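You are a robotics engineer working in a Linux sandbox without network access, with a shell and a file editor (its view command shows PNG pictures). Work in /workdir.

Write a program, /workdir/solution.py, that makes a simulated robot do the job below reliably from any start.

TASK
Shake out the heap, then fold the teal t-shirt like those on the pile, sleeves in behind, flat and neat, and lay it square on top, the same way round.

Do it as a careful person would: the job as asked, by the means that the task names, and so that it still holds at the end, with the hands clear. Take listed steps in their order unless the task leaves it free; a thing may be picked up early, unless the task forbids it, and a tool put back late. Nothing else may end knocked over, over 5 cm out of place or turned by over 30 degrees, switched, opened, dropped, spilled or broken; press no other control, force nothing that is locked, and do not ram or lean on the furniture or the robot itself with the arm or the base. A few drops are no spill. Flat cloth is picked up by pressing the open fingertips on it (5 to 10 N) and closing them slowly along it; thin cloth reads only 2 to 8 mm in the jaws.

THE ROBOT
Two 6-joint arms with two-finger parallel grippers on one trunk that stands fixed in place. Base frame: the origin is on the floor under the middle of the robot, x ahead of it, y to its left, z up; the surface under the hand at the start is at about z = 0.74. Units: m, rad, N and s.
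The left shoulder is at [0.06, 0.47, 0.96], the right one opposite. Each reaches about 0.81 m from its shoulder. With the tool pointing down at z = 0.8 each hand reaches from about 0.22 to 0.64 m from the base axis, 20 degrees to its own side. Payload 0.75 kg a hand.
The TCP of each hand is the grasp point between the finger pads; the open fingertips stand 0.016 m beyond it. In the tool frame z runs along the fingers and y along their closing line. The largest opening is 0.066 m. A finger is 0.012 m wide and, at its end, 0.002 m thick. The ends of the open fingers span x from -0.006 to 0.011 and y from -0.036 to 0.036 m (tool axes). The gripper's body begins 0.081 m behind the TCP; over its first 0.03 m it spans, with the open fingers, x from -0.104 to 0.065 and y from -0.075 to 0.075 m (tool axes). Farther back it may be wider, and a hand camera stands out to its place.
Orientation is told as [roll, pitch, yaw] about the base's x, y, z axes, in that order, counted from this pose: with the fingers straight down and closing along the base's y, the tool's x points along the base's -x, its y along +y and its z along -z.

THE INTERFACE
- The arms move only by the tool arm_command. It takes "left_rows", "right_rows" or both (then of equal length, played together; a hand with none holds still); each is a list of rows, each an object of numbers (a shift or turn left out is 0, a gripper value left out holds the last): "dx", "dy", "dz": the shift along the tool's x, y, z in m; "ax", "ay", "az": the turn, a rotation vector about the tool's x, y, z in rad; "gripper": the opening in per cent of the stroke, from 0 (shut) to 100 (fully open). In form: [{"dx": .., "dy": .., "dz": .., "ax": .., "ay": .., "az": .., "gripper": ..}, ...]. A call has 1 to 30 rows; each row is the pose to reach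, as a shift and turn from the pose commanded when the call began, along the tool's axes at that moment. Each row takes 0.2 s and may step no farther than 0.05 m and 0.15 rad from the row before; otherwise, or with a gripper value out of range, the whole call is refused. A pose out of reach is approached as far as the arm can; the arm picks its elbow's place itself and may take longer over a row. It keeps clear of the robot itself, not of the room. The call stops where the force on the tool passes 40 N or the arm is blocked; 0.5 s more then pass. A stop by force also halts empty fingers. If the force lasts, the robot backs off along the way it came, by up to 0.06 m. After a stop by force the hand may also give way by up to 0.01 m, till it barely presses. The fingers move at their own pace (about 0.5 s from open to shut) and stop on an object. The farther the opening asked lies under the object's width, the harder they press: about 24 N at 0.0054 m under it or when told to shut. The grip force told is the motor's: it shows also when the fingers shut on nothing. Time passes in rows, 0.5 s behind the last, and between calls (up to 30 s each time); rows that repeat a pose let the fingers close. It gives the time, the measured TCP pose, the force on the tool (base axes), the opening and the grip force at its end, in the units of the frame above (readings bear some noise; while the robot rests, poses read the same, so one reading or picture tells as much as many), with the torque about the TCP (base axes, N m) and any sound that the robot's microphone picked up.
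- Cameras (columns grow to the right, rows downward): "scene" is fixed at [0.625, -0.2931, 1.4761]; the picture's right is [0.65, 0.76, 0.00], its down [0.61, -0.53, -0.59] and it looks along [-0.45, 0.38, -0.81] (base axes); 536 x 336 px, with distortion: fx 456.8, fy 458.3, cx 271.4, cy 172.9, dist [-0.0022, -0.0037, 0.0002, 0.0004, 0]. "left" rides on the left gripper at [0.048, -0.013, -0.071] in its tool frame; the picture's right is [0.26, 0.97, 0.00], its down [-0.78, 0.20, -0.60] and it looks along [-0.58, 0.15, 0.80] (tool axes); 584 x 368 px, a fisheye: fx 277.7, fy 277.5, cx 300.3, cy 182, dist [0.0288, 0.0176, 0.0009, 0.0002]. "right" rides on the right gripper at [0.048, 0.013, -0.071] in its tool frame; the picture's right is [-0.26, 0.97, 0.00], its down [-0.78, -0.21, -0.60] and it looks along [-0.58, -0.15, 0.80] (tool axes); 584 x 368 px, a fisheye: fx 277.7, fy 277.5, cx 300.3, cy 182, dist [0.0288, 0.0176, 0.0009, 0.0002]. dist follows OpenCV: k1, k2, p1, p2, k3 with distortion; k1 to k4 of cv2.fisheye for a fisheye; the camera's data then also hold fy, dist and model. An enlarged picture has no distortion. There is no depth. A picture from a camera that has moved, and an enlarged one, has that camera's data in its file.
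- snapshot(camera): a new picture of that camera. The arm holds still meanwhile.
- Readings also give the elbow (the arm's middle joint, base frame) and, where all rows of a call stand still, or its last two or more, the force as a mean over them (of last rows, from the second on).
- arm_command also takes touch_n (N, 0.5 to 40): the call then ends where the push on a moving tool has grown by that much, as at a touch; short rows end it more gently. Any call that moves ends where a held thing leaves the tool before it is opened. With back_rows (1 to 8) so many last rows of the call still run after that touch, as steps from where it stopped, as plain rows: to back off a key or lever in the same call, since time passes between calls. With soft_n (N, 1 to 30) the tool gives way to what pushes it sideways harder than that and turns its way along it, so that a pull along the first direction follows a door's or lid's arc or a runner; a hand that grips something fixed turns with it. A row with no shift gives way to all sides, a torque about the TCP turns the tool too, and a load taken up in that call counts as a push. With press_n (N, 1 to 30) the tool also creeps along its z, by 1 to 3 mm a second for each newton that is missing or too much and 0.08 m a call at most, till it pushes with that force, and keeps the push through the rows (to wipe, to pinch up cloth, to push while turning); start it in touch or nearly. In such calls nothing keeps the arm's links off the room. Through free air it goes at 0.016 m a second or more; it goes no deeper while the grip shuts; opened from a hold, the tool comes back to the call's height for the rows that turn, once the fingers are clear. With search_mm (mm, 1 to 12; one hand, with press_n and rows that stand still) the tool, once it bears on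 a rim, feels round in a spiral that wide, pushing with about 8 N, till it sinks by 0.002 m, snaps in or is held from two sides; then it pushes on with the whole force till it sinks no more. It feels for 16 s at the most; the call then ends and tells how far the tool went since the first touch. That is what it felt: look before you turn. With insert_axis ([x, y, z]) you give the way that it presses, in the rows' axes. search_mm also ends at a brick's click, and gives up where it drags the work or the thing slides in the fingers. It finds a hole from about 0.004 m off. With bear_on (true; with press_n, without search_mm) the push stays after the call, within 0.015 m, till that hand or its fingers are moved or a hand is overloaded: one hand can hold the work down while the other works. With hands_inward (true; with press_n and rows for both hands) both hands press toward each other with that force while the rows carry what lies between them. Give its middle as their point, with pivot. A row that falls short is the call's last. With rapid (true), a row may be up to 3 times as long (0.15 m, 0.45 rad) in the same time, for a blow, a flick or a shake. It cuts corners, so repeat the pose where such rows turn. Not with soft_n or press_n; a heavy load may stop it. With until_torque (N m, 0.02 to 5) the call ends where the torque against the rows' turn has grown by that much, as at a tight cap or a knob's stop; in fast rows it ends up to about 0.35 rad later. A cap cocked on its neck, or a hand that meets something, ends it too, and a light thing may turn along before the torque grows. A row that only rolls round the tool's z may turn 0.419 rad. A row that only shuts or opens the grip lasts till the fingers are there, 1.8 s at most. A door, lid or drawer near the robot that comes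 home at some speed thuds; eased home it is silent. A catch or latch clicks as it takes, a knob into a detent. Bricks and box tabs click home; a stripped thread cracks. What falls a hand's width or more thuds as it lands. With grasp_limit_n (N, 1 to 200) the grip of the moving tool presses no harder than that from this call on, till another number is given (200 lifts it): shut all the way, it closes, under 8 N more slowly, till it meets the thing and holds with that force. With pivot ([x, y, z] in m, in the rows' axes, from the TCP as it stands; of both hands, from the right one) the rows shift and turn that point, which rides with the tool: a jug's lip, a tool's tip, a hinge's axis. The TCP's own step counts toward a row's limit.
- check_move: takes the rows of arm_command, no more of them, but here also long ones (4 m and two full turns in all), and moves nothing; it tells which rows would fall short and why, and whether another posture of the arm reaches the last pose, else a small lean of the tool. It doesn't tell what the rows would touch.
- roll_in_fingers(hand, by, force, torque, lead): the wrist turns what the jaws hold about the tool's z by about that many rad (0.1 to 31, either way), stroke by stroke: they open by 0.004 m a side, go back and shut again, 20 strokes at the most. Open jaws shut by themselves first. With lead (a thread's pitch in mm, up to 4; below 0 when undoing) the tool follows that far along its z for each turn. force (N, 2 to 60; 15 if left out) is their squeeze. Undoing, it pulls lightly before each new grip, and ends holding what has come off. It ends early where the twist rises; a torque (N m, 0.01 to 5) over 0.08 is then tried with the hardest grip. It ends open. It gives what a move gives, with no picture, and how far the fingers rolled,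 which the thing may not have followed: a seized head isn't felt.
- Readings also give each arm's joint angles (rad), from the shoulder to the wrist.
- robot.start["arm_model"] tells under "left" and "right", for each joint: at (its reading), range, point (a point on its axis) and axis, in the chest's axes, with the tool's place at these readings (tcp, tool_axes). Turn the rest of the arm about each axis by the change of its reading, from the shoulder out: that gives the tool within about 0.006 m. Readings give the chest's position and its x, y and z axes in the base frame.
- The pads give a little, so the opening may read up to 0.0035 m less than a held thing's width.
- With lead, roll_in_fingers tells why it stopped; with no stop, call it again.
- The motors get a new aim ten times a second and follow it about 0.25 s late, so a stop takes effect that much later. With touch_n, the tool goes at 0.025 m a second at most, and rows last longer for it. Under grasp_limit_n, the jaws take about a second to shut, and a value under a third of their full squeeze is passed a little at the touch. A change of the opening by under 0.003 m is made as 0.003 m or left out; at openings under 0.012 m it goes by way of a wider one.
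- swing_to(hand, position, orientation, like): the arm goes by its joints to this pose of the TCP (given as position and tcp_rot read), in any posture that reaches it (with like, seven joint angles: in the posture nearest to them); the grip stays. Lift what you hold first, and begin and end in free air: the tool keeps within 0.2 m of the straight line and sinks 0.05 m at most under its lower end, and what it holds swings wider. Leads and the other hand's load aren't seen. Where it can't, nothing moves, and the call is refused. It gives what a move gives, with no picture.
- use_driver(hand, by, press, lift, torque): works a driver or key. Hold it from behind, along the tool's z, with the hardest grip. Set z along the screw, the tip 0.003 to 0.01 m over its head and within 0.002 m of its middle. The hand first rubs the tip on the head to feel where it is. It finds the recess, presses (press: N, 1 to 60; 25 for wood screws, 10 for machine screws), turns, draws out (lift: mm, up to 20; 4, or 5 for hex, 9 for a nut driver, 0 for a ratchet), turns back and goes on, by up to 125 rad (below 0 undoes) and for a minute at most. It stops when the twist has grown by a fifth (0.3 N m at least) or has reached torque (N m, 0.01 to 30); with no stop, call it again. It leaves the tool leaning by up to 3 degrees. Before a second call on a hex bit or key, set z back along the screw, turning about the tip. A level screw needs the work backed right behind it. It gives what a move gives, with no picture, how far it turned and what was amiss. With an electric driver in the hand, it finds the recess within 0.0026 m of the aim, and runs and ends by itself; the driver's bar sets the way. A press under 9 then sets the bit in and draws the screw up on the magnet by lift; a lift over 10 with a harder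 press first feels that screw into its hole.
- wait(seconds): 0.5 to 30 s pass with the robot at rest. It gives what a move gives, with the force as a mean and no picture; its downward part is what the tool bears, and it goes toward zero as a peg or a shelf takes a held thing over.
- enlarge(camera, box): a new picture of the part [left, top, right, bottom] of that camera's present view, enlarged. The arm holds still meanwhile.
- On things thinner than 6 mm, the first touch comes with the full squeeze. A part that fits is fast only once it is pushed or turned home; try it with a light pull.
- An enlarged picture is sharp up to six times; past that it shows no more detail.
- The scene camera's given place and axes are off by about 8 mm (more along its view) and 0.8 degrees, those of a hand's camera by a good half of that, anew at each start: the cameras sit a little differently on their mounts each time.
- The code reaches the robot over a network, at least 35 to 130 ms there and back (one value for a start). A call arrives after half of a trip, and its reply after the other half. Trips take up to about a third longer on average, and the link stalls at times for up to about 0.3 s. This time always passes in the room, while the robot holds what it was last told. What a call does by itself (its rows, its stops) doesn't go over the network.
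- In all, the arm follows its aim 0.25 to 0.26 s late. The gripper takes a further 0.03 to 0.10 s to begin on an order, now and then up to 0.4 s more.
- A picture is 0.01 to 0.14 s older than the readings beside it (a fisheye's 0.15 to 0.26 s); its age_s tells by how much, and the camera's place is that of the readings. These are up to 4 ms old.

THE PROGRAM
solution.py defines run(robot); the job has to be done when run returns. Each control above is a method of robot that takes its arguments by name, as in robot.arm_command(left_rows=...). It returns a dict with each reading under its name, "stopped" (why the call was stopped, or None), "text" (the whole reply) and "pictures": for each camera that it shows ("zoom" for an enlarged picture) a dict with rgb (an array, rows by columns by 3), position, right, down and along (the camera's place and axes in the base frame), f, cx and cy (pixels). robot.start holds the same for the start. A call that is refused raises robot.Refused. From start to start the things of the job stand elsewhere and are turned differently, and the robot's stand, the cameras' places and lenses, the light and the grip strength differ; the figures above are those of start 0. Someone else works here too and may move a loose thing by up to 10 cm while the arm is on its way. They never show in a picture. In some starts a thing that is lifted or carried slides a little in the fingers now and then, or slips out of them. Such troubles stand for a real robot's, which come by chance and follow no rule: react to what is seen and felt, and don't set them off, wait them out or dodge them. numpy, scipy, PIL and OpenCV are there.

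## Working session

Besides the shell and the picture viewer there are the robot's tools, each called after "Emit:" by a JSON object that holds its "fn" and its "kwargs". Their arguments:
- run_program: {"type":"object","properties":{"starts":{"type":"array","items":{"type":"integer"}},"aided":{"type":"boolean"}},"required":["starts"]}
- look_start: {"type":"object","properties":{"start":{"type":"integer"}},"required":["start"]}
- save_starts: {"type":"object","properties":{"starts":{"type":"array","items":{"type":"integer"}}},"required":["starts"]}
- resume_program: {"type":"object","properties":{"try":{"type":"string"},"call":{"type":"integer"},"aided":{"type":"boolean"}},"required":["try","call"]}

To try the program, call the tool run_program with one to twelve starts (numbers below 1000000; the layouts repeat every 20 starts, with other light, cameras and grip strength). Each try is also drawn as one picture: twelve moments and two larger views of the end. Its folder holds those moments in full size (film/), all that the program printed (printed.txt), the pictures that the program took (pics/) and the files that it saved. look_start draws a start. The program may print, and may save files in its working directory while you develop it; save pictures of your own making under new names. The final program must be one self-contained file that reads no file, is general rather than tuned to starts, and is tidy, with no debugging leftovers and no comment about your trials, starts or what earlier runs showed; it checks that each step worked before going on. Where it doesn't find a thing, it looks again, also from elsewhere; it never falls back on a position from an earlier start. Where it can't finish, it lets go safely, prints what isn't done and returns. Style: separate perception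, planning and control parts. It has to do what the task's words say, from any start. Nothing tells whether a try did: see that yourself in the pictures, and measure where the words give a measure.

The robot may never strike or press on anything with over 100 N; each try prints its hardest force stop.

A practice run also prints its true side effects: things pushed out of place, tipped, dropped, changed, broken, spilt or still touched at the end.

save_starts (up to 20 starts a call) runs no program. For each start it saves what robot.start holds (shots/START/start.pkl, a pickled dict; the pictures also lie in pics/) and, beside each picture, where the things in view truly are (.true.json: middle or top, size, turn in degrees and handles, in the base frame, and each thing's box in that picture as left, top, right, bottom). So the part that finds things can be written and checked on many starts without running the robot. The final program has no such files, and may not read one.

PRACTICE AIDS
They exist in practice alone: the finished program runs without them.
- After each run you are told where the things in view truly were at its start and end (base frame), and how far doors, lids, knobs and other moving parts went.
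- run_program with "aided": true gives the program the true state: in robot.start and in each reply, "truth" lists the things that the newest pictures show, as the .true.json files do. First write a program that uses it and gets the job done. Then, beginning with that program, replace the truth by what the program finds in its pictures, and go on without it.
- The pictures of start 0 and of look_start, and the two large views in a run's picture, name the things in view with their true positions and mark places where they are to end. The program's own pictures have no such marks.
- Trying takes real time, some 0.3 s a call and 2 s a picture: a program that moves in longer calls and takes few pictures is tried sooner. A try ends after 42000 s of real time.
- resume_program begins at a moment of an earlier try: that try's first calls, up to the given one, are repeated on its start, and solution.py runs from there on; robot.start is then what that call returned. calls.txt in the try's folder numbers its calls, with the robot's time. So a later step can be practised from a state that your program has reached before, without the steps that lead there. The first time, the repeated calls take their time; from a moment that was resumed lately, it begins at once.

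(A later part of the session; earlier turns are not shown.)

```bash
cd /workdir; cat dev/b.sh dev/harness.py dev/hook.py dev/e43.py dev/p43.py dev/fin.py dev/ld.py; cat /tmp/q.py; ls runs/050_start24 runs/048_start25
```

```text
#!/bin/bash
cd /workdir; cat src/[0-9]*.py dev/harness.py dev/hook.py $1 > solution.py; python3 -m py_compile solution.py && echo built


# ---- development harness ----
import os, pickle, time, json, traceback
np.set_printoptions(precision=3, suppress=True, linewidth=200)
class Rec:
    def __init__(s, robot, n0=0):
        s._r=robot; s.start=robot.start; s.Refused=robot.Refused; s.n=n0; s.f=open('log.txt','w'); s.clock=0; s.t0=time.time(); s.truth=robot.start.get('truth'); s.pf=open('log.pkl','wb'); s.things={}
    def __getattr__(s,name):
        def f(**k):
            t=time.time(); o=getattr(s._r,name)(**k); s.n+=1; s.clock=o.get('clock',s.clock)
            if o.get('truth'):
                s.truth=o['truth']; s.things.update({x['name']+(str(x['centre'][2]>0.76) if x['name'].startswith('folded') else ''):x for x in s.truth if 'shirt' in x['name']})
            hs=[h for h in HANDS if h+'_rows' in k]
            line=f"{s.n} {name} t={s.clock} real={time.time()-t:.0f} "+' '.join(f"{a}={v}" for a,v in k.items() if 'rows' not in a)+(f" STOP={o['stopped']}" if o.get('stopped') else '')
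            for h in hs: line+=f" | {h[0]} n={len(k[h+'_rows'])} {o[h+'_position']} F={o[h+'_wrist_force']} w={o[h+'_width']}"
            extra=[l for l in o['text'].split('\n') if not l.startswith(('clock','left_','right_','chest','left joints','right joints','taken'))]
            s.f.write(line+' '+' ; '.join(extra)+'\n'); s.f.flush()
            pickle.dump((s.n,name,k,{a:v for a,v in o.items() if a not in('pictures','text')}),s.pf); s.pf.flush()
            return o
        return f
    def note(s,*a): s.f.write('  # '+' '.join(str(x) for x in a)+'\n'); s.f.flush()
    def shirt(s):
        return s.things.get('teal t-shirt')
def checkpoint(obj,body):
    r=body.robot; body.robot=None
    pickle.dump({'arms':{h:{k:v for k,v in a.__dict__.items() if k!='linkage'} for h,a in body.arms.items()},'obj':obj,'tip':True},open(f'state_{r.n}.pkl','wb')); body.robot=r; r.note('checkpoint',r.n)
def restore(robot,run,n):
    d=pickle.load(open(f'/workdir/runs/{run}/state_{n}.pkl','rb')); body=Body.__new__(Body); body.robot=Rec(robot,n); body.arms={h:Arm(h) for h in HANDS}
    for h in HANDS: body.arms[h].__dict__.update(d['arms'][h])
    if not d.get('tip'):
        for a in body.arms.values(): a.command,a.goal=[(p+TIP*R[:,2],R) for p,R in (a.command,a.goal)]
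    return body,d['obj']
DG=Grid((0.14,0.94),(-0.68,0.52),0.002)
def mosaic(views,grid=DG,height=0.004):
    acc=0;w=0
    for v in views:
        c,d=v.plan(grid,height); d=(d/300)**4; acc=acc+c*d[...,None]; w=w+d
    return (acc/np.maximum(w,1e-9)[...,None]).astype(np.uint8)
def draw(rgb,grid=DG,pts=(),lines=(),text=''):
    im=np.ascontiguousarray(rgb[...,::-1])
    for x in np.arange(-1,1.2,0.1):
        r,c=np.round(grid.cells([x,x])).astype(int)
        if 0<=r<im.shape[0]: im[r,::8]=255; cv2.putText(im,'%.1f'%x,(0,r),0,0.35,(0,255,255))
        if 0<=c<im.shape[1]: im[::8,c]=255; cv2.putText(im,'%.1f'%x,(c,10),0,0.35,(0,255,255))
    for L,col in lines: cv2.polylines(im,[np.round(grid.cells(np.array(L)[:,:2])[:,::-1]).astype(np.int32)],True,col,1)
    for p,col in pts: cv2.circle(im,tuple(int(v) for v in grid.cells(np.array(p[:2]))[::-1]),4,col,1 if col!=(0,0,255) else 2)
    cv2.putText(im,text,(25,im.shape[0]-8),0,0.5,(255,255,255)); return im
def truth_pts(r):
    t=r.shirt()
    return [] if not t else [(p,c) for p,c in zip(t['own_corners']+[t['neck']],[(0,255,0),(0,255,0),(255,0,255),(255,0,255),(0,255,255)])]
def save_views(r,views,tag,**k):
    pickle.dump(([v.__dict__ for v in views],r.truth),open(f'views_{r.n:03d}_{tag}.pkl','wb'))
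    cv2.imwrite(f'top_{r.n:03d}_{tag}.jpg',draw(mosaic(views),pts=truth_pts(r)+k.get('pts',[]),lines=k.get('lines',()),text=f'{r.n} {tag}'))
def load_views(path):
    D=pickle.load(open(path,'rb')); return mk_views(D[0]),D[1]
def mk_views(L):
    out=[]
    for d in L: v=View.__new__(View); v.__dict__.update(d); out.append(v)
    return out
def load_look(path):
    L,t,x=pickle.load(open(path,'rb')); V=mk_views(L); p=Block.__new__(Block); p.__dict__.update(x['pile']); lo,hi=x['outline'].min(0)-0.025,x['outline'].max(0)+0.025
    c=find_cloth(V,Grid((lo[0],hi[0]),(lo[1],hi[1]),0.001),x['height'],None if x['on_pile'] else p); x['wide']=mk_views(x['wide'])
    return V,c,p,next((a for a in t if a['name']=='teal t-shirt'),None),x
def enhance(rgb,s=12,k=5):
    g=np.log(rgb[...,1].astype(np.float32)+rgb[...,2]+8); m=is_teal(rgb).astype(np.float32)
    mean=cv2.GaussianBlur(g*m,(0,0),s)/(cv2.GaussianBlur(m,(0,0),s)+1e-3)
    e=np.clip(128+255*k*(g-mean)*0.5,0,255).astype(np.uint8)
    return np.where(m[...,None]>0,e[...,None],rgb)


# ---- development hooks ----
import resource
JOB=[None]
def _wrap(cls,name,before=None,after=None):
    f=getattr(cls,name)
    def g(self,*a,**k):
        if before: before(self,*a,**k)
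        o=f(self,*a,**k)
        if after: after(self,o,*a,**k)
        return o
    setattr(cls,name,g)
def R(): return JOB[0].body.robot
def r3(x): return np.round(np.array(x,float),3).tolist()
def save_state():
    j=JOB[0]; r=j.body.robot
    pickle.dump({'arms':{h:{k:v for k,v in a.__dict__.items() if k!='linkage'} for h,a in j.body.arms.items()},'clear':j.eyes.clear,'pile':j.eyes.pile and j.eyes.pile.__dict__,
        'job':{k:(v.__dict__ if k=='last' and v else v) for k,v in j.__dict__.items() if k not in('body','eyes','hands')},'keep':{k:v for k,v in KEEP.items() if k!='F'}},open(f'state_{r.n}.pkl','wb'))
KEEP={}
def load_job(robot,run,n):
    d=pickle.load(open(f'/workdir/runs/{run}/state_{n}.pkl','rb')); j=Job.__new__(Job); b=j.body=Body.__new__(Body); b.robot=Rec(robot,n); b.arms={h:Arm(h) for h in HANDS}
    for h in HANDS: b.arms[h].__dict__.update(d['arms'][h])
    j.eyes,j.hands=Eyes(b),Hands(b); j.eyes.clear=d['clear']; j.eyes.pile=Block.__new__(Block); j.eyes.pile.__dict__.update(d['pile']); j.__dict__.update(d['job']); KEEP.update(d['keep']); JOB[0]=j
    if j.__dict__.get('last'): l=Lay.__new__(Lay); l.__dict__.update(j.last); j.last=l
    return j
def _closeup(self,o,views,outline,height,pile=None):
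    r=R(); V,c=o; t=r.shirt() or {}; p=self.pile
    pickle.dump(([v.__dict__ for v in V],list(r.things.values()),dict(wide=[v.__dict__ for v in views],outline=outline,height=height,pile=p.__dict__,on_pile=pile is None)),open(f'views_{r.n:03d}.pkl','wb'))
    r.note('LOOK',r.n,'area',c and round(c.area,4),'pile',r3([*p.origin,np.degrees(p.angle),p.length,p.width,p.height]),'truth',[t.get(k) for k in('lies_open','top_z','neck')],[(x['centre'][:2],x['yaw']) for k,x in r.things.items() if k.startswith('folded')],'rss',resource.getrusage(0).ru_maxrss//1024)
    save_state()
_wrap(Eyes,'close_up',after=_closeup)
_wrap(Eyes,'calibrate',after=lambda s,o:R().note('CAL',o,[r3(a.offsets) for a in s.body.arms.values()]))
_wrap(Shirt,'__init__',after=lambda s,o,*a:JOB[0] and R().note('SHIRT flat',s.lies_flat,'hem',s.shows_hem,'yoke',s.shows_yoke,'up',s.face_up,'smooth',s.is_smooth(),'sleeves',r3([s.sleeve_out(k) for k in SIDES]),'score',round(s.yoke.score,2),r3(list(s.yoke.terms.values())),r3(s.yoke.origin),'met',r3(list(s.flat.met.values())),round(s.flat.seams,2),round(s.flat.hem_width,3),r3([*s.flat.origin,s.flat.angle]),'hemc',s.hem_corners and r3(s.hem_corners)))
_wrap(Strip,'__init__',after=lambda s,o,*a:JOB[0] and R().note('STRIP',{k:r3(list(v.values())) for k,v in s.edges.items()},r3(list(s.widths.values())),round(s.length,3)))
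_wrap(Hands,'take',before=lambda s,l,m:R().note('LAY',l.hold,{h:r3(p) for h,p in l.points.items()},r3([l.first_angle,l.angle,l.lead,*l.centre]),r3([g[0] for g in l.grips.values()])))
_wrap(Hands,'lay_out',after=lambda s,o,l:R().note('span',round(l.span,3)))
_wrap(Hands,'take_tip',before=lambda s,p,m:R().note('HANG',r3(p)))
_wrap(Hands,'lead',before=lambda s,L,m:R().note('STROKE',*[(l.hand,r3(l.start),r3(l.end),max(h for _,h in l.waypoints)) for l in L]))
_wrap(Packet,'__init__',after=lambda s,o,*a:JOB[0] and R().note('PACKET',r3([*s.origin,np.degrees(s.angle),s.length,s.width]),'fill',r3(s.fill),'out',r3(s.sticks_out),'print',r3(s.print_offset),'overhang',r3(s.overhang(JOB[0].eyes.pile))))
_wrap(Hands,'halve',before=lambda s,l,m:R().note('HALVE',l.half))
_wrap(Hands,'clamp',before=lambda s,c:R().note('CLAMP',r3([*c.toward.values(),c.hang]),[r3(c.held[h]) for h in HANDS],c.in_reach()))
_wrap(Hands,'push',before=lambda s,p:R().note('PUSH',p.hand,r3(p.axes[:,2]),r3(p.start),r3(p.end),r3(p.shift)))
_wrap(Hands,'pinch',after=lambda s,o,g,*a:R().note('pinched',[(r3(s.body.arms[h].tip()),r3(s.body.arms[h].force),s.body.arms[h].width) for h in g]))
_wrap(Hands,'let_go',before=lambda s:R().note('TROUBLE',traceback.format_exc().strip().split('\n')[-1]))
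_wrap(Job,'__init__',after=lambda s,o,r:JOB.__setitem__(0,s))
_wrap(Hands,'clamp',after=lambda s,o,c:R().note('clamped',o,[a.width for a in s.body.arms.values()]))
_wrap(Job,'fold_sides',before=lambda s,sh:KEEP.update(flat=(sh.flat.origin,sh.flat.angle)))
class OutOfTime(Exception): pass
LIMIT=[55*60]
def _limit(s,*a):
    if time.time()-R().t0>LIMIT[0]: raise OutOfTime()
_wrap(Job,'open_further',before=_limit)
def vary(n): pass
_run=run
def run(robot):
    r=Rec(robot); vary(int(os.getcwd().split('start')[-1].split('_')[0]))
    try: _run(r)
    except OutOfTime: r.note('OUT OF TIME')
    except Exception: r.note('CRASH',traceback.format_exc()); raise
    r.note('END',r.clock,list(r.things.values()))
import glob
def shot(tag,hands=HANDS):
    r=R()
    o=r.enlarge(camera='scene',box=P.get('box',[60,60,440,336])); cv2.imwrite(f'x_{r.n}_{tag}_s.png',o['pictures']['zoom']['rgb'][...,::-1])
    for h in hands: cv2.imwrite(f'x_{r.n}_{tag}_{h[0]}.png',r.snapshot(camera=h)['pictures'][h]['rgb'][...,::-1])
    t=r.shirt(); F=KEEP['F']
    loc=lambda q:r3([*F.local(q[:2]),q[2]-0.74])
    r.note(tag,t.get('top_z'),'corners',[loc(q) for q in t.get('corners')],'own',[loc(q) for q in t.get('own_corners')],'neck',loc(t.get('neck')),[(x['centre'],x.get('yaw')) for k,x in r.things.items() if k.startswith('folded')])
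def run(robot):
    exec(open('/workdir/dev/p43.py').read(),globals())
    j=load_job(robot,*SRC); r=R(); V,cl,p,t,x=load_look(f'/workdir/runs/{SRC[0]}/views_{SRC[1]}.pkl'); r.note('P',P)
    experiment(j,j.body,cl)
    r.note('END',r.clock,[(x['centre'],x.get('yaw')) for x in r.things.values()])
SRCS={'33':249,'24':222,'25':265,'28':250,'29':251,'31':230,'35':229}
S=os.getcwd().split('start')[-1].split('_')[0]; SRC=('048_start'+S,SRCS[S])
P=dict(box=[60,100,400,336])
def experiment(j,b,cl):
    strip=Strip(cl,Frame(*KEEP['flat'])); H=j.hands
    pk=j.fold_in_half(cl,strip); KEEP['F']=pk; shot('a',[])
    pk=j.bring_pile_in_reach(pk); c=j.clamp(pk); pile=j.eyes.pile; shot('b')
    b.move(c.lift(),0.15); b.move(c.across(),0.15,rest=3); KEEP['F']=Frame(pile.world([0.004,0]),pile.angle); shot('c')
    b.move(c.descent(),0.1,rest=1); shot('d'); H.unclamp()
    j.eyes.look_at_pile(); shot('e',[])
exec(open('/workdir/dev/ld.py').read())
import sys
rows=[]
for d in sorted(glob.glob(f'/workdir/runs/{sys.argv[1]}_start*')):
    s=d.split('start')[-1]
    if len(sys.argv)>2 and s not in sys.argv[2:]: continue
    L=open(d+'/log.txt').read().split('\n'); look=None; picks={}
    for l in L:
        if '# LOOK' in l: look=int(l.split()[2])
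        if '# SHIRT' in l: picks={'flat':look}
        if '# STRIP' in l: picks['strip']=look
        if '# PACKET' in l:
            if 'CLAMPED' in picks: picks['final']=look
            else: picks.setdefault('packet',look)
        if '# clamped True' in l: picks['CLAMPED']=1
    row=[]
    for k in ('flat','strip','packet','final'):
        sc=0.0016
        if k in picks:
            V,c,p,t,x=load_look(f'{d}/views_{picks[k]:03d}.pkl'); m=p.origin if k=='final' else c.centre
            w={'flat':0.26,'strip':0.14,'packet':0.15,'final':0.16}[k]
            G=Grid((m[0]-0.24,m[0]+0.24),(m[1]-w,m[1]+w),sc); im=mosaic(V,G,x['height']); im=(255*(im/255.)**0.8).astype(np.uint8)
            im=draw(im,G,text=s,lines=[(p.corners(),(0,255,255))] if k=='final' else ())
        else: im=np.zeros((300,10,3),np.uint8)
        W=int({'flat':0.52,'strip':0.28,'packet':0.3,'final':0.32}[k]/sc); o=np.zeros((300,W,3),np.uint8); im=im[:300,:W]; o[:im.shape[0],:im.shape[1]]=im; row.append(o)
    rows.append(np.hstack(row))
if len(rows)%2: rows.append(rows[0]*0)
cv2.imwrite('/workdir/m.png',np.vstack([np.hstack(rows[i:i+2]) for i in range(0,len(rows),2)]))
import sys,glob
src=''.join(open(f).read() for f in sorted(glob.glob('/workdir/src/[0-9]*.py')))+open('/workdir/dev/harness.py').read()
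exec(compile(src,'all','exec'))
exec(open('/workdir/dev/ld.py').read())
def collar(V,c,pk,h):
    st=Stitching(V,c,h); curve=resample(np.vstack([FRONT_COLLAR[:0:-1]*[1,-1],FRONT_COLLAR]),0.004)
    sh=np.array(list(itertools.product(np.arange(-0.02,0.021,0.004),np.arange(-0.04,0.041,0.004))))
    sc=st.along(pk.world(curve[None]+sh[:,None]+[pk.length/2,0])); w=(sc>=sc.max()-0.03); return round(sc.max(),2),sh[w].mean(0)
def looks(d):
    out=[];look=None
    for l in open(d+'/log.txt'):
        if '# LOOK' in l: look=int(l.split()[2])
        if '# PACKET' in l and look: out.append(look)
    return out
I=[]
for d in sorted(glob.glob('/workdir/runs/036_start*'))+sorted(glob.glob('/workdir/runs/048_start*'))+['/workdir/runs/047_start22','/workdir/runs/049_start33','/workdir/runs/050_start24']:
    L=looks(d)
    if '048' in d: L=L[-1:]
    for n in sorted(set(L[:1]+L[-1:])):
        V,c,p,t,x=load_look(f'{d}/views_{n:03d}.pkl')
        if c is None or ('048' in d and not x['on_pile']): continue
        pk=Packet(c,p.axes[0]); s,o=collar(V,c,pk,x['height']-0.008)
        W=[e[1]-e[-1] for e in (c.edges(pk,a,a+0.01) for a in np.arange(-0.09,0.07,0.02))]
        print(d[-11:],n,'pile' if x['on_pile'] else 'table','collar',s,o,'true',pk.local(t['neck'][:2]).round(3),'size',round(pk.length,3),round(pk.width,3),'W',round(min(W),3),round(max(W),3),'fill',round(pk.fill,2),'out',round(pk.sticks_out,3),'print',round(pk.print_offset,3))
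runs/048_start25:
calls.txt
film.png
log.pkl
log.txt
printed.txt
solution.py
state_109.pkl
state_127.pkl
state_138.pkl
state_149.pkl
state_162.pkl
state_180.pkl
state_196.pkl
state_208.pkl
state_222.pkl
state_241.pkl
state_253.pkl
state_265.pkl
state_278.pkl
state_290.pkl
state_301.pkl
state_315.pkl
state_327.pkl
state_44.pkl
state_59.pkl
state_73.pkl
state_91.pkl
views_044.pkl
views_059.pkl
views_073.pkl
views_091.pkl
views_109.pkl
views_127.pkl
views_138.pkl
views_149.pkl
views_162.pkl
views_180.pkl
views_196.pkl
views_208.pkl
views_222.pkl
views_241.pkl
views_253.pkl
views_265.pkl
views_278.pkl
views_290.pkl
views_301.pkl
views_315.pkl
views_327.pkl

runs/050_start24:
calls.txt
film.png
log.pkl
log.txt
printed.txt
solution.py
state_236.pkl
state_248.pkl
state_260.pkl
state_283.pkl
views_236.pkl
views_248.pkl
views_260.pkl
views_283.pkl
x_237_a_s.png
x_266_b_l.png
x_266_b_s.png
x_267_b_r.png
x_271_c_l.png
x_271_c_s.png
x_272_c_r.png
x_275_d_l.png
x_275_d_s.png
x_276_d_r.png
x_284_e_s.png
```

```bash
cd /workdir; cp /tmp/need.py /tmp/need2.py /tmp/q.py dev/; cat dev/need.py; echo ------; cat dev/mock.py | head -80; grep '#' runs/050_start24/log.txt | cut -c1-260
```

```text
exec(open('/workdir/dev/mock.py').read().split('if __name__')[0])
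for i,pile in enumerate(PILES):
    site=choose_site(pile); site=Frame(site.world([-0.02,0]),site.angle); t0=time.time()
    sc=poly_cloth(site.world(STRIP*[0.98,0.92])); st=Strip(sc,site); h=Halving(sc,st); trial('halve',lambda H:H.halve(h,sc.centre))
    pk=Block(site.world([-0.26,0]),site.angle+np.pi,0.215,0.19); pk.cloth=poly_cloth(pk.corners())
    try: P=plan_pushes(pk,pile)
    except Trouble: print(i,'none'); continue
    m=P[-1].moved if P else pile; B=pushes_for(m,m.local(pile.origin),True); c=Carry(pk,m); tip,ax=c.jaws('left',0,0,0.008)
    print(i,pile.origin,round(np.degrees(pile.angle)),pile.local(m.origin),'zone',round(m.clearance(tip[:2]+0.11*-unit(ax[:2,2])),3),round(time.time()-t0,1))
    trial('carry',lambda H:(H.clamp(c),H.carry(c)))
    for p in P+B: trial('push',lambda H:H.push(p))
------
exec(open('/workdir/dev/ld.py').read())
PILES=[]
for s in range(20):
    for cam in ('scene','left'):
        P=[x for x in json.load(open(glob.glob(f'/workdir/shots/{s}/pics/*{cam}*.true.json')[0]))['things'] if x['name'].startswith('folded')]
        if P: break
    p=max(P,key=lambda x:x['centre'][2]); a=np.radians(p['yaw']+90); PILES.append(Block(np.array(p['centre'][:2])-0.004*direction(a),a,0.213,0.176,0.036))
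class Mock:
    Refused=RuntimeError
    def __init__(s):
        s.cmd={h:LINKAGE[h].forward(Eyes.OVERLOOK[h]) for h in HANDS}; s.w={h:0.066 for h in HANDS}; s.bad=[]; s.t=0; s.start=s.reply(); s.tag=''
    def true(s,h):
        q=LINKAGE[h].inverse(*s.cmd[h]); return q+LINKAGE[h].sag(q)
    def reply(s):
        o={'stopped':None,'text':''}
        for h in HANDS:
            o[h+'_joint angles']=np.insert(s.true(h),2,0); o[h+'_width']=max(s.w[h],0.005); o[h+'_wrist_force']=[0,0,max(0,(0.742-LINKAGE[h].forward(s.true(h))[0][2])/LINKAGE[h].give(s.cmd[h][0][:2]))]
        return o
    def arm_command(s,**k):
        H=[h for h in HANDS if h+'_rows' in k]; o=dict(s.cmd); n=len(k[H[0]+'_rows']); s.t+=0.2*n+0.6
        for i in range(2 if 'touch_n' in k else n):
            for h in H:
                r=k[h+'_rows'][i]; p,R=o[h]; R2=R@rot_about([r.get(a,0.) for a in('ax','ay','az')]); q0=s.true(h)
                s.cmd[h]=(p-TIP*R[:,2]+R@[r.get(a,0.) for a in('dx','dy','dz')]+TIP*R2[:,2],R2)
                if 'gripper' in r: s.w[h]=r['gripper']*STROKE/100
                q=LINKAGE[h].inverse(*s.cmd[h]); miss=np.linalg.norm(LINKAGE[h].forward(q)[0]-s.cmd[h][0])
                if miss>0.002 or np.any(q<Linkage.LOW-[0.2,0,0.3,0.1,0.1,0.1]) or np.any(q>Linkage.HIGH+0.06): s.bad.append((s.tag,h,'reach',s.cmd[h][0].round(3),q.round(2),round(miss,3)))
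                if np.abs(s.true(h)-q0).max()>(0.9 if k.get('rapid') else 0.5): s.bad.append((s.tag,h,'jump',s.cmd[h][0].round(3),(s.true(h)-q0).round(2)))
            F={h:LINKAGE[h].frames(s.true(h)) for h in HANDS}
            S={h:np.vstack([np.linspace(F[h][0],F[h][1],8),np.linspace(F[h][1],F[h][2]-0.1*F[h][3][:,2],4)]) for h in HANDS}
            d=np.linalg.norm(S['left'][:,None]-S['right'][None],axis=-1).min()
            if d<0.15: s.bad.append((s.tag,'both','near',round(d,3)))
        return s.reply()
def poly_cloth(P,step=0.002):
    g=Grid((P[:,0].min()-0.03,P[:,0].max()+0.03),(P[:,1].min()-0.03,P[:,1].max()+0.03),step); m=g.fill(P); return Cloth(g,m,m)
def sym(P): P=np.array(P); return np.vstack([P,P[::-1]*[1,-1]])
FLAT=sym(list(NECKLINE)+[[-0.046,0.132],[-0.075,0.18],[-0.185,0.195],[-0.185,0.155],[-0.43,0.14]])
STRIP=sym(list(NECKLINE)+[[-0.03,0.09],[-0.22,0.098],[-0.43,0.085]])
class S: pass
def fake_shirt(frame,up,hem=True):
    s=S(); s.cloth=poly_cloth(frame.world(FLAT)); s.face_up=up; s.shows_hem=hem; s.lies_flat=s.shows_yoke=True; s.flat=s.yoke=frame
    frame.hem=[frame.world([-0.414,0.12*k]) for k in SIDES]; frame.shoulders=[frame.world([-0.055,0.118*k]) for k in SIDES]; return s
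def trial(tag,f):
    m=Mock(); m.tag=tag; b=Body(m); H=Hands(b); f(H); b.travel({h:LINKAGE[h].forward(Eyes.OVERLOOK[h]) for h in HANDS})
    seen=set()
    for x in m.bad:
        if x[1:3] not in seen: seen.add(x[1:3]); print('   BAD',sum(y[1:3]==x[1:3] for y in m.bad),*x)
    return m.t
FLAT=sym(list(NECKLINE)+[[-0.046,0.132],*CUFF,[-0.181,0.15],[-0.43,0.14]])
TRAILED=sym(list(NECKLINE)+[[-0.03,0.07],[-0.06,0.08],[-0.09,0.135],[-0.17,0.11],[-0.3,0.145],[-0.43,0.14]])
if __name__=='__main__':
  for i,pile in enumerate(PILES):
    t0=time.time(); site=choose_site(pile); sh=fake_shirt(Frame(site.origin-[0.005,0],site.angle),False); T=0; m=sh.cloth.centre
    for plan in (plan_trail,plan_sleeve,plan_flank):
        for side in SIDES:
            r=plan(sh.cloth,sh.flat,side,pile); T+=trial(plan.__name__,lambda H:H.roll(r,m))
    v=sh.flat.local(r.start)[0]
    T+=trial('pull',lambda H:H.pull([plan_pull(poly_cloth(sh.flat.world(TRAILED)),sh.flat,side,pile) for side in SIDES],m))
    T+=trial('hang',lambda H:(H.take_tip([np.array([0.47,-0.16])],m),H.hang_out()))
    sc=poly_cloth(site.world(STRIP)); st=Strip(sc,site); T+=trial('halve',lambda H:H.halve(Halving(sc,st),m))
    pk=Block(site.world([-0.26,0]),site.angle-np.pi,0.22,0.185); pk.cloth=poly_cloth(pk.corners()); c=Carry(pk,pile); T+=trial('carry',lambda H:(H.clamp(c),H.carry(c)))
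    l=plan_lay(sh,pile,None); T+=trial('hem',lambda H:(H.take(l,m),H.lay_out(l)))
    print(i,pile.origin,round(np.degrees(pile.angle)),'site',site.origin,round(np.degrees(wrap(site.angle-np.pi))),'room',round(pile.clearance(sh.cloth.outline).min(),3),'flank',round(v,3),l.hold,'left',round((1-c.share)*np.linalg.norm(pile.origin-pk.origin),3),c.edges['right'],round(c.toward['right'],2),c.last_tilt['right'],c.first_tilt['left'],round(T),round(time.time()-t0,1))
  # P {'box': [60, 100, 400, 336]}
  # STRIP {'shoulders': [0.097, -0.079], 'middle': [0.098, -0.075], 'hem': [0.087, -0.077]} [0.176, 0.172, 0.163] 0.422
  # HALVE {'left': 0.07570109114298226, 'right': 0.07129867862962734}
  # pinched [([0.296, -0.067, 0.749], [-1.2, 0.2, 5.2], 0.0024), ([0.344, -0.201, 0.746], [-1.0, -0.5, 8.5], 0.0019)]
  # LOOK 236 area 0.0401 pile [0.426, 0.278, 19.846, 0.209, 0.171, 0.036] truth [0.3, 0.781, [0.631, -0.033, 0.75]] [([0.432, 0.277], -71.0), ([0.441, 0.287], -74.0)] rss 171
  # PACKET [0.535, -0.065, 20.953, 0.216, 0.196] fill 0.951 out 0.004 print 0.003 overhang 0.374
  # a 0.781 corners [[-0.099, 0.091, 0.02], [-0.107, -0.096, 0.027], [0.099, -0.091, 0.019], [0.107, 0.08, 0.005]] own [[0.056, -0.003, 0.016], [0.044, -0.028, 0.01], [0.018, -0.022, 0.017], [-0.033, 0.035, 0.014]] neck [0.101, -0.004, 0.01] [([0.432, 0.277, 0
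  # PUSH left [0.034, -0.094, -0.995] [0.385, 0.392] [0.4, 0.35] [0.008, -0.024]
  # LOOK 248 area 0.0402 pile [0.436, 0.255, 19.978, 0.21, 0.171, 0.036] truth [0.3, 0.781, [0.631, -0.033, 0.75]] [([0.442, 0.254], -71.0), ([0.45, 0.265], -73.0)] rss 174
  # PACKET [0.536, -0.065, 21.061, 0.216, 0.196] fill 0.95 out 0.004 print 0.003 overhang 0.349
  # PUSH left [-0.094, -0.034, -0.995] [0.569, 0.303] [0.484, 0.273] [-0.066, -0.024]
  # LOOK 260 area 0.0401 pile [0.362, 0.221, 22.954, 0.209, 0.172, 0.036] truth [0.3, 0.781, [0.631, -0.033, 0.75]] [([0.366, 0.22], -68.0), ([0.374, 0.23], -70.0)] rss 176
  # PACKET [0.535, -0.065, 20.906, 0.216, 0.196] fill 0.95 out 0.004 print 0.003 overhang 0.346
  # CLAMP [-1.551, 0.85, 0.154] [[0.046, 0.058], [0.046, -0.057]] True
  # clamped True [0.0078, 0.0062]
  # b 0.785 corners [[-0.092, 0.091, 0.02], [-0.095, -0.096, 0.028], [0.102, -0.084, 0.019], [0.1, 0.075, 0.011]] own [[0.057, 0.005, 0.015], [0.047, -0.026, 0.008], [0.025, -0.017, 0.017], [-0.028, 0.033, 0.013]] neck [0.108, 0.005, 0.009] [([0.366, 0.22, 0.7
  # c 0.991 corners [[-0.149, 0.108, 0.151], [-0.162, -0.088, 0.137], [-0.033, -0.073, 0.218], [-0.023, 0.068, 0.234]] own [[-0.076, 0.009, 0.212], [-0.088, -0.028, 0.203], [-0.105, -0.013, 0.209], [-0.126, 0.043, 0.181]] neck [-0.029, 0.003, 0.207] [([0.366, 
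  # d 0.833 corners [[-0.093, 0.099, 0.06], [-0.1, -0.089, 0.069], [0.101, -0.079, 0.071], [0.105, 0.079, 0.062]] own [[0.059, 0.008, 0.057], [0.046, -0.027, 0.052], [0.028, -0.013, 0.057], [-0.03, 0.04, 0.06]] neck [0.104, 0.005, 0.044] [([0.366, 0.22, 0.771]
  # LOOK 283 area 0.04 pile [0.362, 0.221, 22.954, 0.209, 0.172, 0.036] truth [0.29, 0.824, [0.462, 0.268, 0.787]] [([0.366, 0.22], -68.0), ([0.374, 0.23], -70.0)] rss 176
  # PACKET [0.363, 0.228, 23.458, 0.216, 0.196] fill 0.946 out 0.007 print 0.012 overhang 0.019
  # e 0.824 corners [[-0.095, 0.099, 0.058], [-0.101, -0.089, 0.068], [0.103, -0.083, 0.061], [0.11, 0.082, 0.041]] own [[0.061, 0.008, 0.056], [0.046, -0.028, 0.052], [0.027, -0.015, 0.057], [-0.028, 0.041, 0.059]] neck [0.106, 0.005, 0.047] [([0.366, 0.22, 0
  # END 383.7 [([0.354, 0.224, 0.797], None), ([0.366, 0.22, 0.771], -68.0), ([0.374, 0.23, 0.75], -70.0)]
```

```bash
cd /workdir; for s in 24 25 26 27 28 29 30 31 32 33 34 35; do echo "== $s"; grep -E '# (LAY|HANG|TROUBLE|STRIP|PACKET|PUSH|END|OUT|CAL)' runs/048_start$s/log.txt | cut -c1-130 | sed 's/  # //' | awk '{printf "%s | ", ($1=="LAY"? $1" "$2 : ($1=="HANG"? $1 : ($1=="END"||$1=="CAL"? $1" "$2 : ($1=="PUSH"? $1 : $0))))} END{print ""}' | cut -c1-900; done
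```

```text
== 24
CAL 0.9283819628647215 | HANG | HANG | LAY ends | LAY shoulders | LAY shoulders | LAY hem | STRIP {'shoulders': [0.097, -0.079], 'middle': [0.098, -0.075], 'hem': [0.087, -0.077]} [0.176, 0.172, 0.163] 0.422 | PACKET [0.381, -0.113, -162.605, 0.223, 0.186] fill 0.921 out 0.006 print inf overhang 0.536 | PUSH | PACKET [0.38, -0.113, -162.515, 0.223, 0.186] fill 0.921 out 0.006 print inf overhang 0.51 | PUSH | PACKET [0.38, -0.113, -162.63, 0.223, 0.186] fill 0.922 out 0.006 print inf overhang 0.503 | PACKET [0.363, 0.212, 26.858, 0.205, 0.209] fill 0.916 out 0.007 print 0.018 overhang 0.033 | END 380.8 | 
== 25
CAL 0.9090909090909091 | HANG | HANG | LAY ends | LAY hem | LAY hem | LAY hem | STRIP {'shoulders': [0.081, -0.092], 'middle': [0.092, -0.097], 'hem': [0.073, -0.082]} [0.172, 0.189, 0.155] 0.419 | PACKET [0.372, -0.071, -169.584, 0.211, 0.186] fill 0.926 out 0.006 print inf overhang 0.555 | PUSH | PACKET [0.372, -0.071, -169.676, 0.211, 0.186] fill 0.927 out 0.006 print inf overhang 0.501 | PUSH | PACKET [0.372, -0.071, -169.53, 0.211, 0.186] fill 0.927 out 0.006 print inf overhang 0.495 | PACKET [0.461, 0.222, -8.315, 0.2, 0.186] fill 0.947 out 0.01 print 0.001 overhang 0.022 | PUSH | PACKET [0.464, 0.284, -6.586, 0.2, 0.188] fill 0.944 out 0.008 print 0.002 overhang 0.017 | END 464.7 | 
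== 26
CAL 0.8872679045092838 | HANG | LAY shoulders | LAY hem | LAY shoulders | LAY hem | STRIP {'shoulders': [0.092, -0.08], 'middle': [0.106, -0.076], 'hem': [0.087, -0.078]} [0.171, 0.182, 0.165] 0.416 | PACKET [0.365, -0.044, -166.439, 0.231, 0.181] fill 0.933 out 0.008 print inf overhang 0.545 | TROUBLE <run_path>.Trouble: the pile is out of reach | END 358.4 | 
== 27
CAL 0.9141630901287554 | HANG | HANG | LAY ends | LAY hem | LAY shoulders | LAY shoulders | LAY hem | STRIP {'shoulders': [0.104, -0.077], 'middle': [0.113, -0.081], 'hem': [0.081, -0.069]} [0.181, 0.194, 0.15] 0.42 | TROUBLE <run_path>.Trouble: the hem is out of reach | END 346.1 | 
== 28
CAL 0.9093281148075668 | HANG | HANG | LAY ends | LAY shoulders | LAY shoulders | LAY hem | STRIP {'shoulders': [0.092, -0.088], 'middle': [0.104, -0.095], 'hem': [0.084, -0.093]} [0.18, 0.199, 0.178] 0.43 | PACKET [0.387, -0.049, -173.556, 0.225, 0.203] fill 0.931 out 0.007 print inf overhang 0.547 | PUSH | PACKET [0.387, -0.049, -173.643, 0.225, 0.202] fill 0.929 out 0.007 print inf overhang 0.533 | PUSH | PACKET [0.387, -0.049, -173.678, 0.225, 0.202] fill 0.93 out 0.007 print inf overhang 0.528 | PUSH | PACKET [0.387, -0.049, -173.809, 0.225, 0.202] fill 0.93 out 0.006 print inf overhang 0.523 | PACKET [0.384, -0.055, -171.778, 0.226, 0.201] fill 0.928 out 0.009 print inf overhang 0.531 | PACKET [0.43, 0.26, -25.528, 0.199, 0.199] fill 0.907 out 0.011 print 0.017 overhang 0.027 | PUSH | PACKET [0.437, 0.283, -23.091, 0.199, 0.199] fill 0.907 out 0.01 print 0.017 overhang 0.025 | END 
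== 29
CAL 0.8997429305912596 | HANG | HANG | LAY ends | LAY hem | LAY shoulders | LAY shoulders | LAY hem | STRIP {'shoulders': [0.093, -0.076], 'middle': [0.1, -0.084], 'hem': [0.08, -0.066]} [0.169, 0.184, 0.146] 0.427 | PACKET [0.369, -0.121, -163.546, 0.213, 0.184] fill 0.926 out 0.004 print inf overhang 0.578 | PUSH | PACKET [0.368, -0.121, -163.66, 0.214, 0.184] fill 0.924 out 0.004 print inf overhang 0.563 | PACKET [0.394, 0.237, 5.553, 0.214, 0.201] fill 0.914 out 0.012 print 0.016 overhang 0.026 | PUSH | PACKET [0.393, 0.246, 5.549, 0.215, 0.198] fill 0.917 out 0.013 print 0.015 overhang 0.032 | END 408.7 | 
== 30
CAL 0.912987012987013 | HANG | HANG | LAY ends | LAY shoulders | LAY shoulders | LAY hem | LAY shoulders | LAY hem | STRIP {'shoulders': [0.088, -0.077], 'middle': [0.094, -0.082], 'hem': [0.082, -0.078]} [0.165, 0.176, 0.16] 0.421 | PACKET [0.392, -0.109, -165.945, 0.206, 0.186] fill 0.919 out 0.008 print inf overhang 0.509 | PUSH | PACKET [0.392, -0.109, -165.912, 0.206, 0.186] fill 0.918 out 0.008 print inf overhang 0.503 | PACKET [0.392, -0.111, -164.293, 0.208, 0.187] fill 0.91 out 0.006 print inf overhang 0.505 | PACKET [0.332, 0.213, 33.608, 0.229, 0.173] fill 0.93 out 0.014 print inf overhang 0.034 | PUSH | PACKET [0.434, 0.278, 31.856, 0.213, 0.177] fill 0.968 out 0.017 print inf overhang 0.019 | END 492.5 | 
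== 31
CAL 0.9200298953662183 | HANG | HANG | LAY ends | LAY hem | LAY shoulders | LAY shoulders | LAY hem | STRIP {'shoulders': [0.096, -0.087], 'middle': [0.094, -0.09], 'hem': [0.072, -0.079]} [0.182, 0.184, 0.151] 0.425 | PACKET [0.377, -0.09, -170.019, 0.219, 0.191] fill 0.922 out 0.008 print inf overhang 0.552 | PUSH | PACKET [0.377, -0.09, -169.94, 0.219, 0.191] fill 0.922 out 0.007 print inf overhang 0.465 | PACKET [0.434, 0.207, 14.431, 0.218, 0.189] fill 0.928 out 0.016 print 0.002 overhang 0.012 | PUSH | PACKET [0.413, 0.292, 11.713, 0.217, 0.193] fill 0.902 out 0.008 print 0.001 overhang 0.016 | END 400.9 | 
== 32
CAL 0.8891115564462257 | HANG | HANG | LAY ends | LAY shoulders | LAY shoulders | LAY hem | STRIP {'shoulders': [0.095, -0.083], 'middle': [0.101, -0.084], 'hem': [0.082, -0.068]} [0.178, 0.185, 0.15] 0.423 | TROUBLE <run_path>.Trouble: the hem is out of reach | END 310.3 | 
== 33
CAL 0.9106412005457026 | HANG | HANG | LAY ends | LAY shoulders | LAY shoulders | LAY hem | STRIP {'shoulders': [0.098, -0.088], 'middle': [0.102, -0.092], 'hem': [0.084, -0.076]} [0.186, 0.194, 0.16] 0.423 | PACKET [0.361, -0.057, 179.824, 0.212, 0.19] fill 0.949 out 0.01 print inf overhang 0.545 | PUSH | PACKET [0.36, -0.057, 179.738, 0.212, 0.19] fill 0.945 out 0.011 print inf overhang 0.537 | PUSH | PACKET [0.36, -0.057, 179.766, 0.212, 0.19] fill 0.948 out 0.011 print inf overhang 0.53 | PACKET [0.42, 0.255, -17.229, 0.207, 0.189] fill 0.936 out 0.019 print 0.009 overhang 0.014 | PUSH | PACKET [0.424, 0.267, -16.337, 0.208, 0.187] fill 0.935 out 0.019 print 0.011 overhang 0.018 | END 426.2 | 
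== 34
CAL 0.9173913043478261 | HANG | HANG | LAY ends | TROUBLE <run_path>.Trouble: the cloth is not in the fingers | HANG | HANG | LAY ends | LAY shoulders | LAY shoulders | TROUBLE <run_path>.Trouble: the cloth is not in the fingers | HANG | HANG | LAY ends | LAY hem | LAY shoulders | TROUBLE <run_path>.Trouble: the cloth is not in the fingers | HANG | HANG | LAY ends | OUT OF TIME | END 477.6 | 
== 35
CAL 0.8991282689912827 | HANG | HANG | LAY ends | LAY shoulders | LAY shoulders | LAY hem | STRIP {'shoulders': [0.101, -0.086], 'middle': [0.115, -0.09], 'hem': [0.072, -0.075]} [0.186, 0.205, 0.147] 0.411 | TROUBLE <run_path>.Trouble: the hem is out of reach | END 320.7 | 
```

```bash
cd /workdir; python3 dev/fin.py 048 24 25 27 28 29 31 33 35
```

```text
(no output)
```

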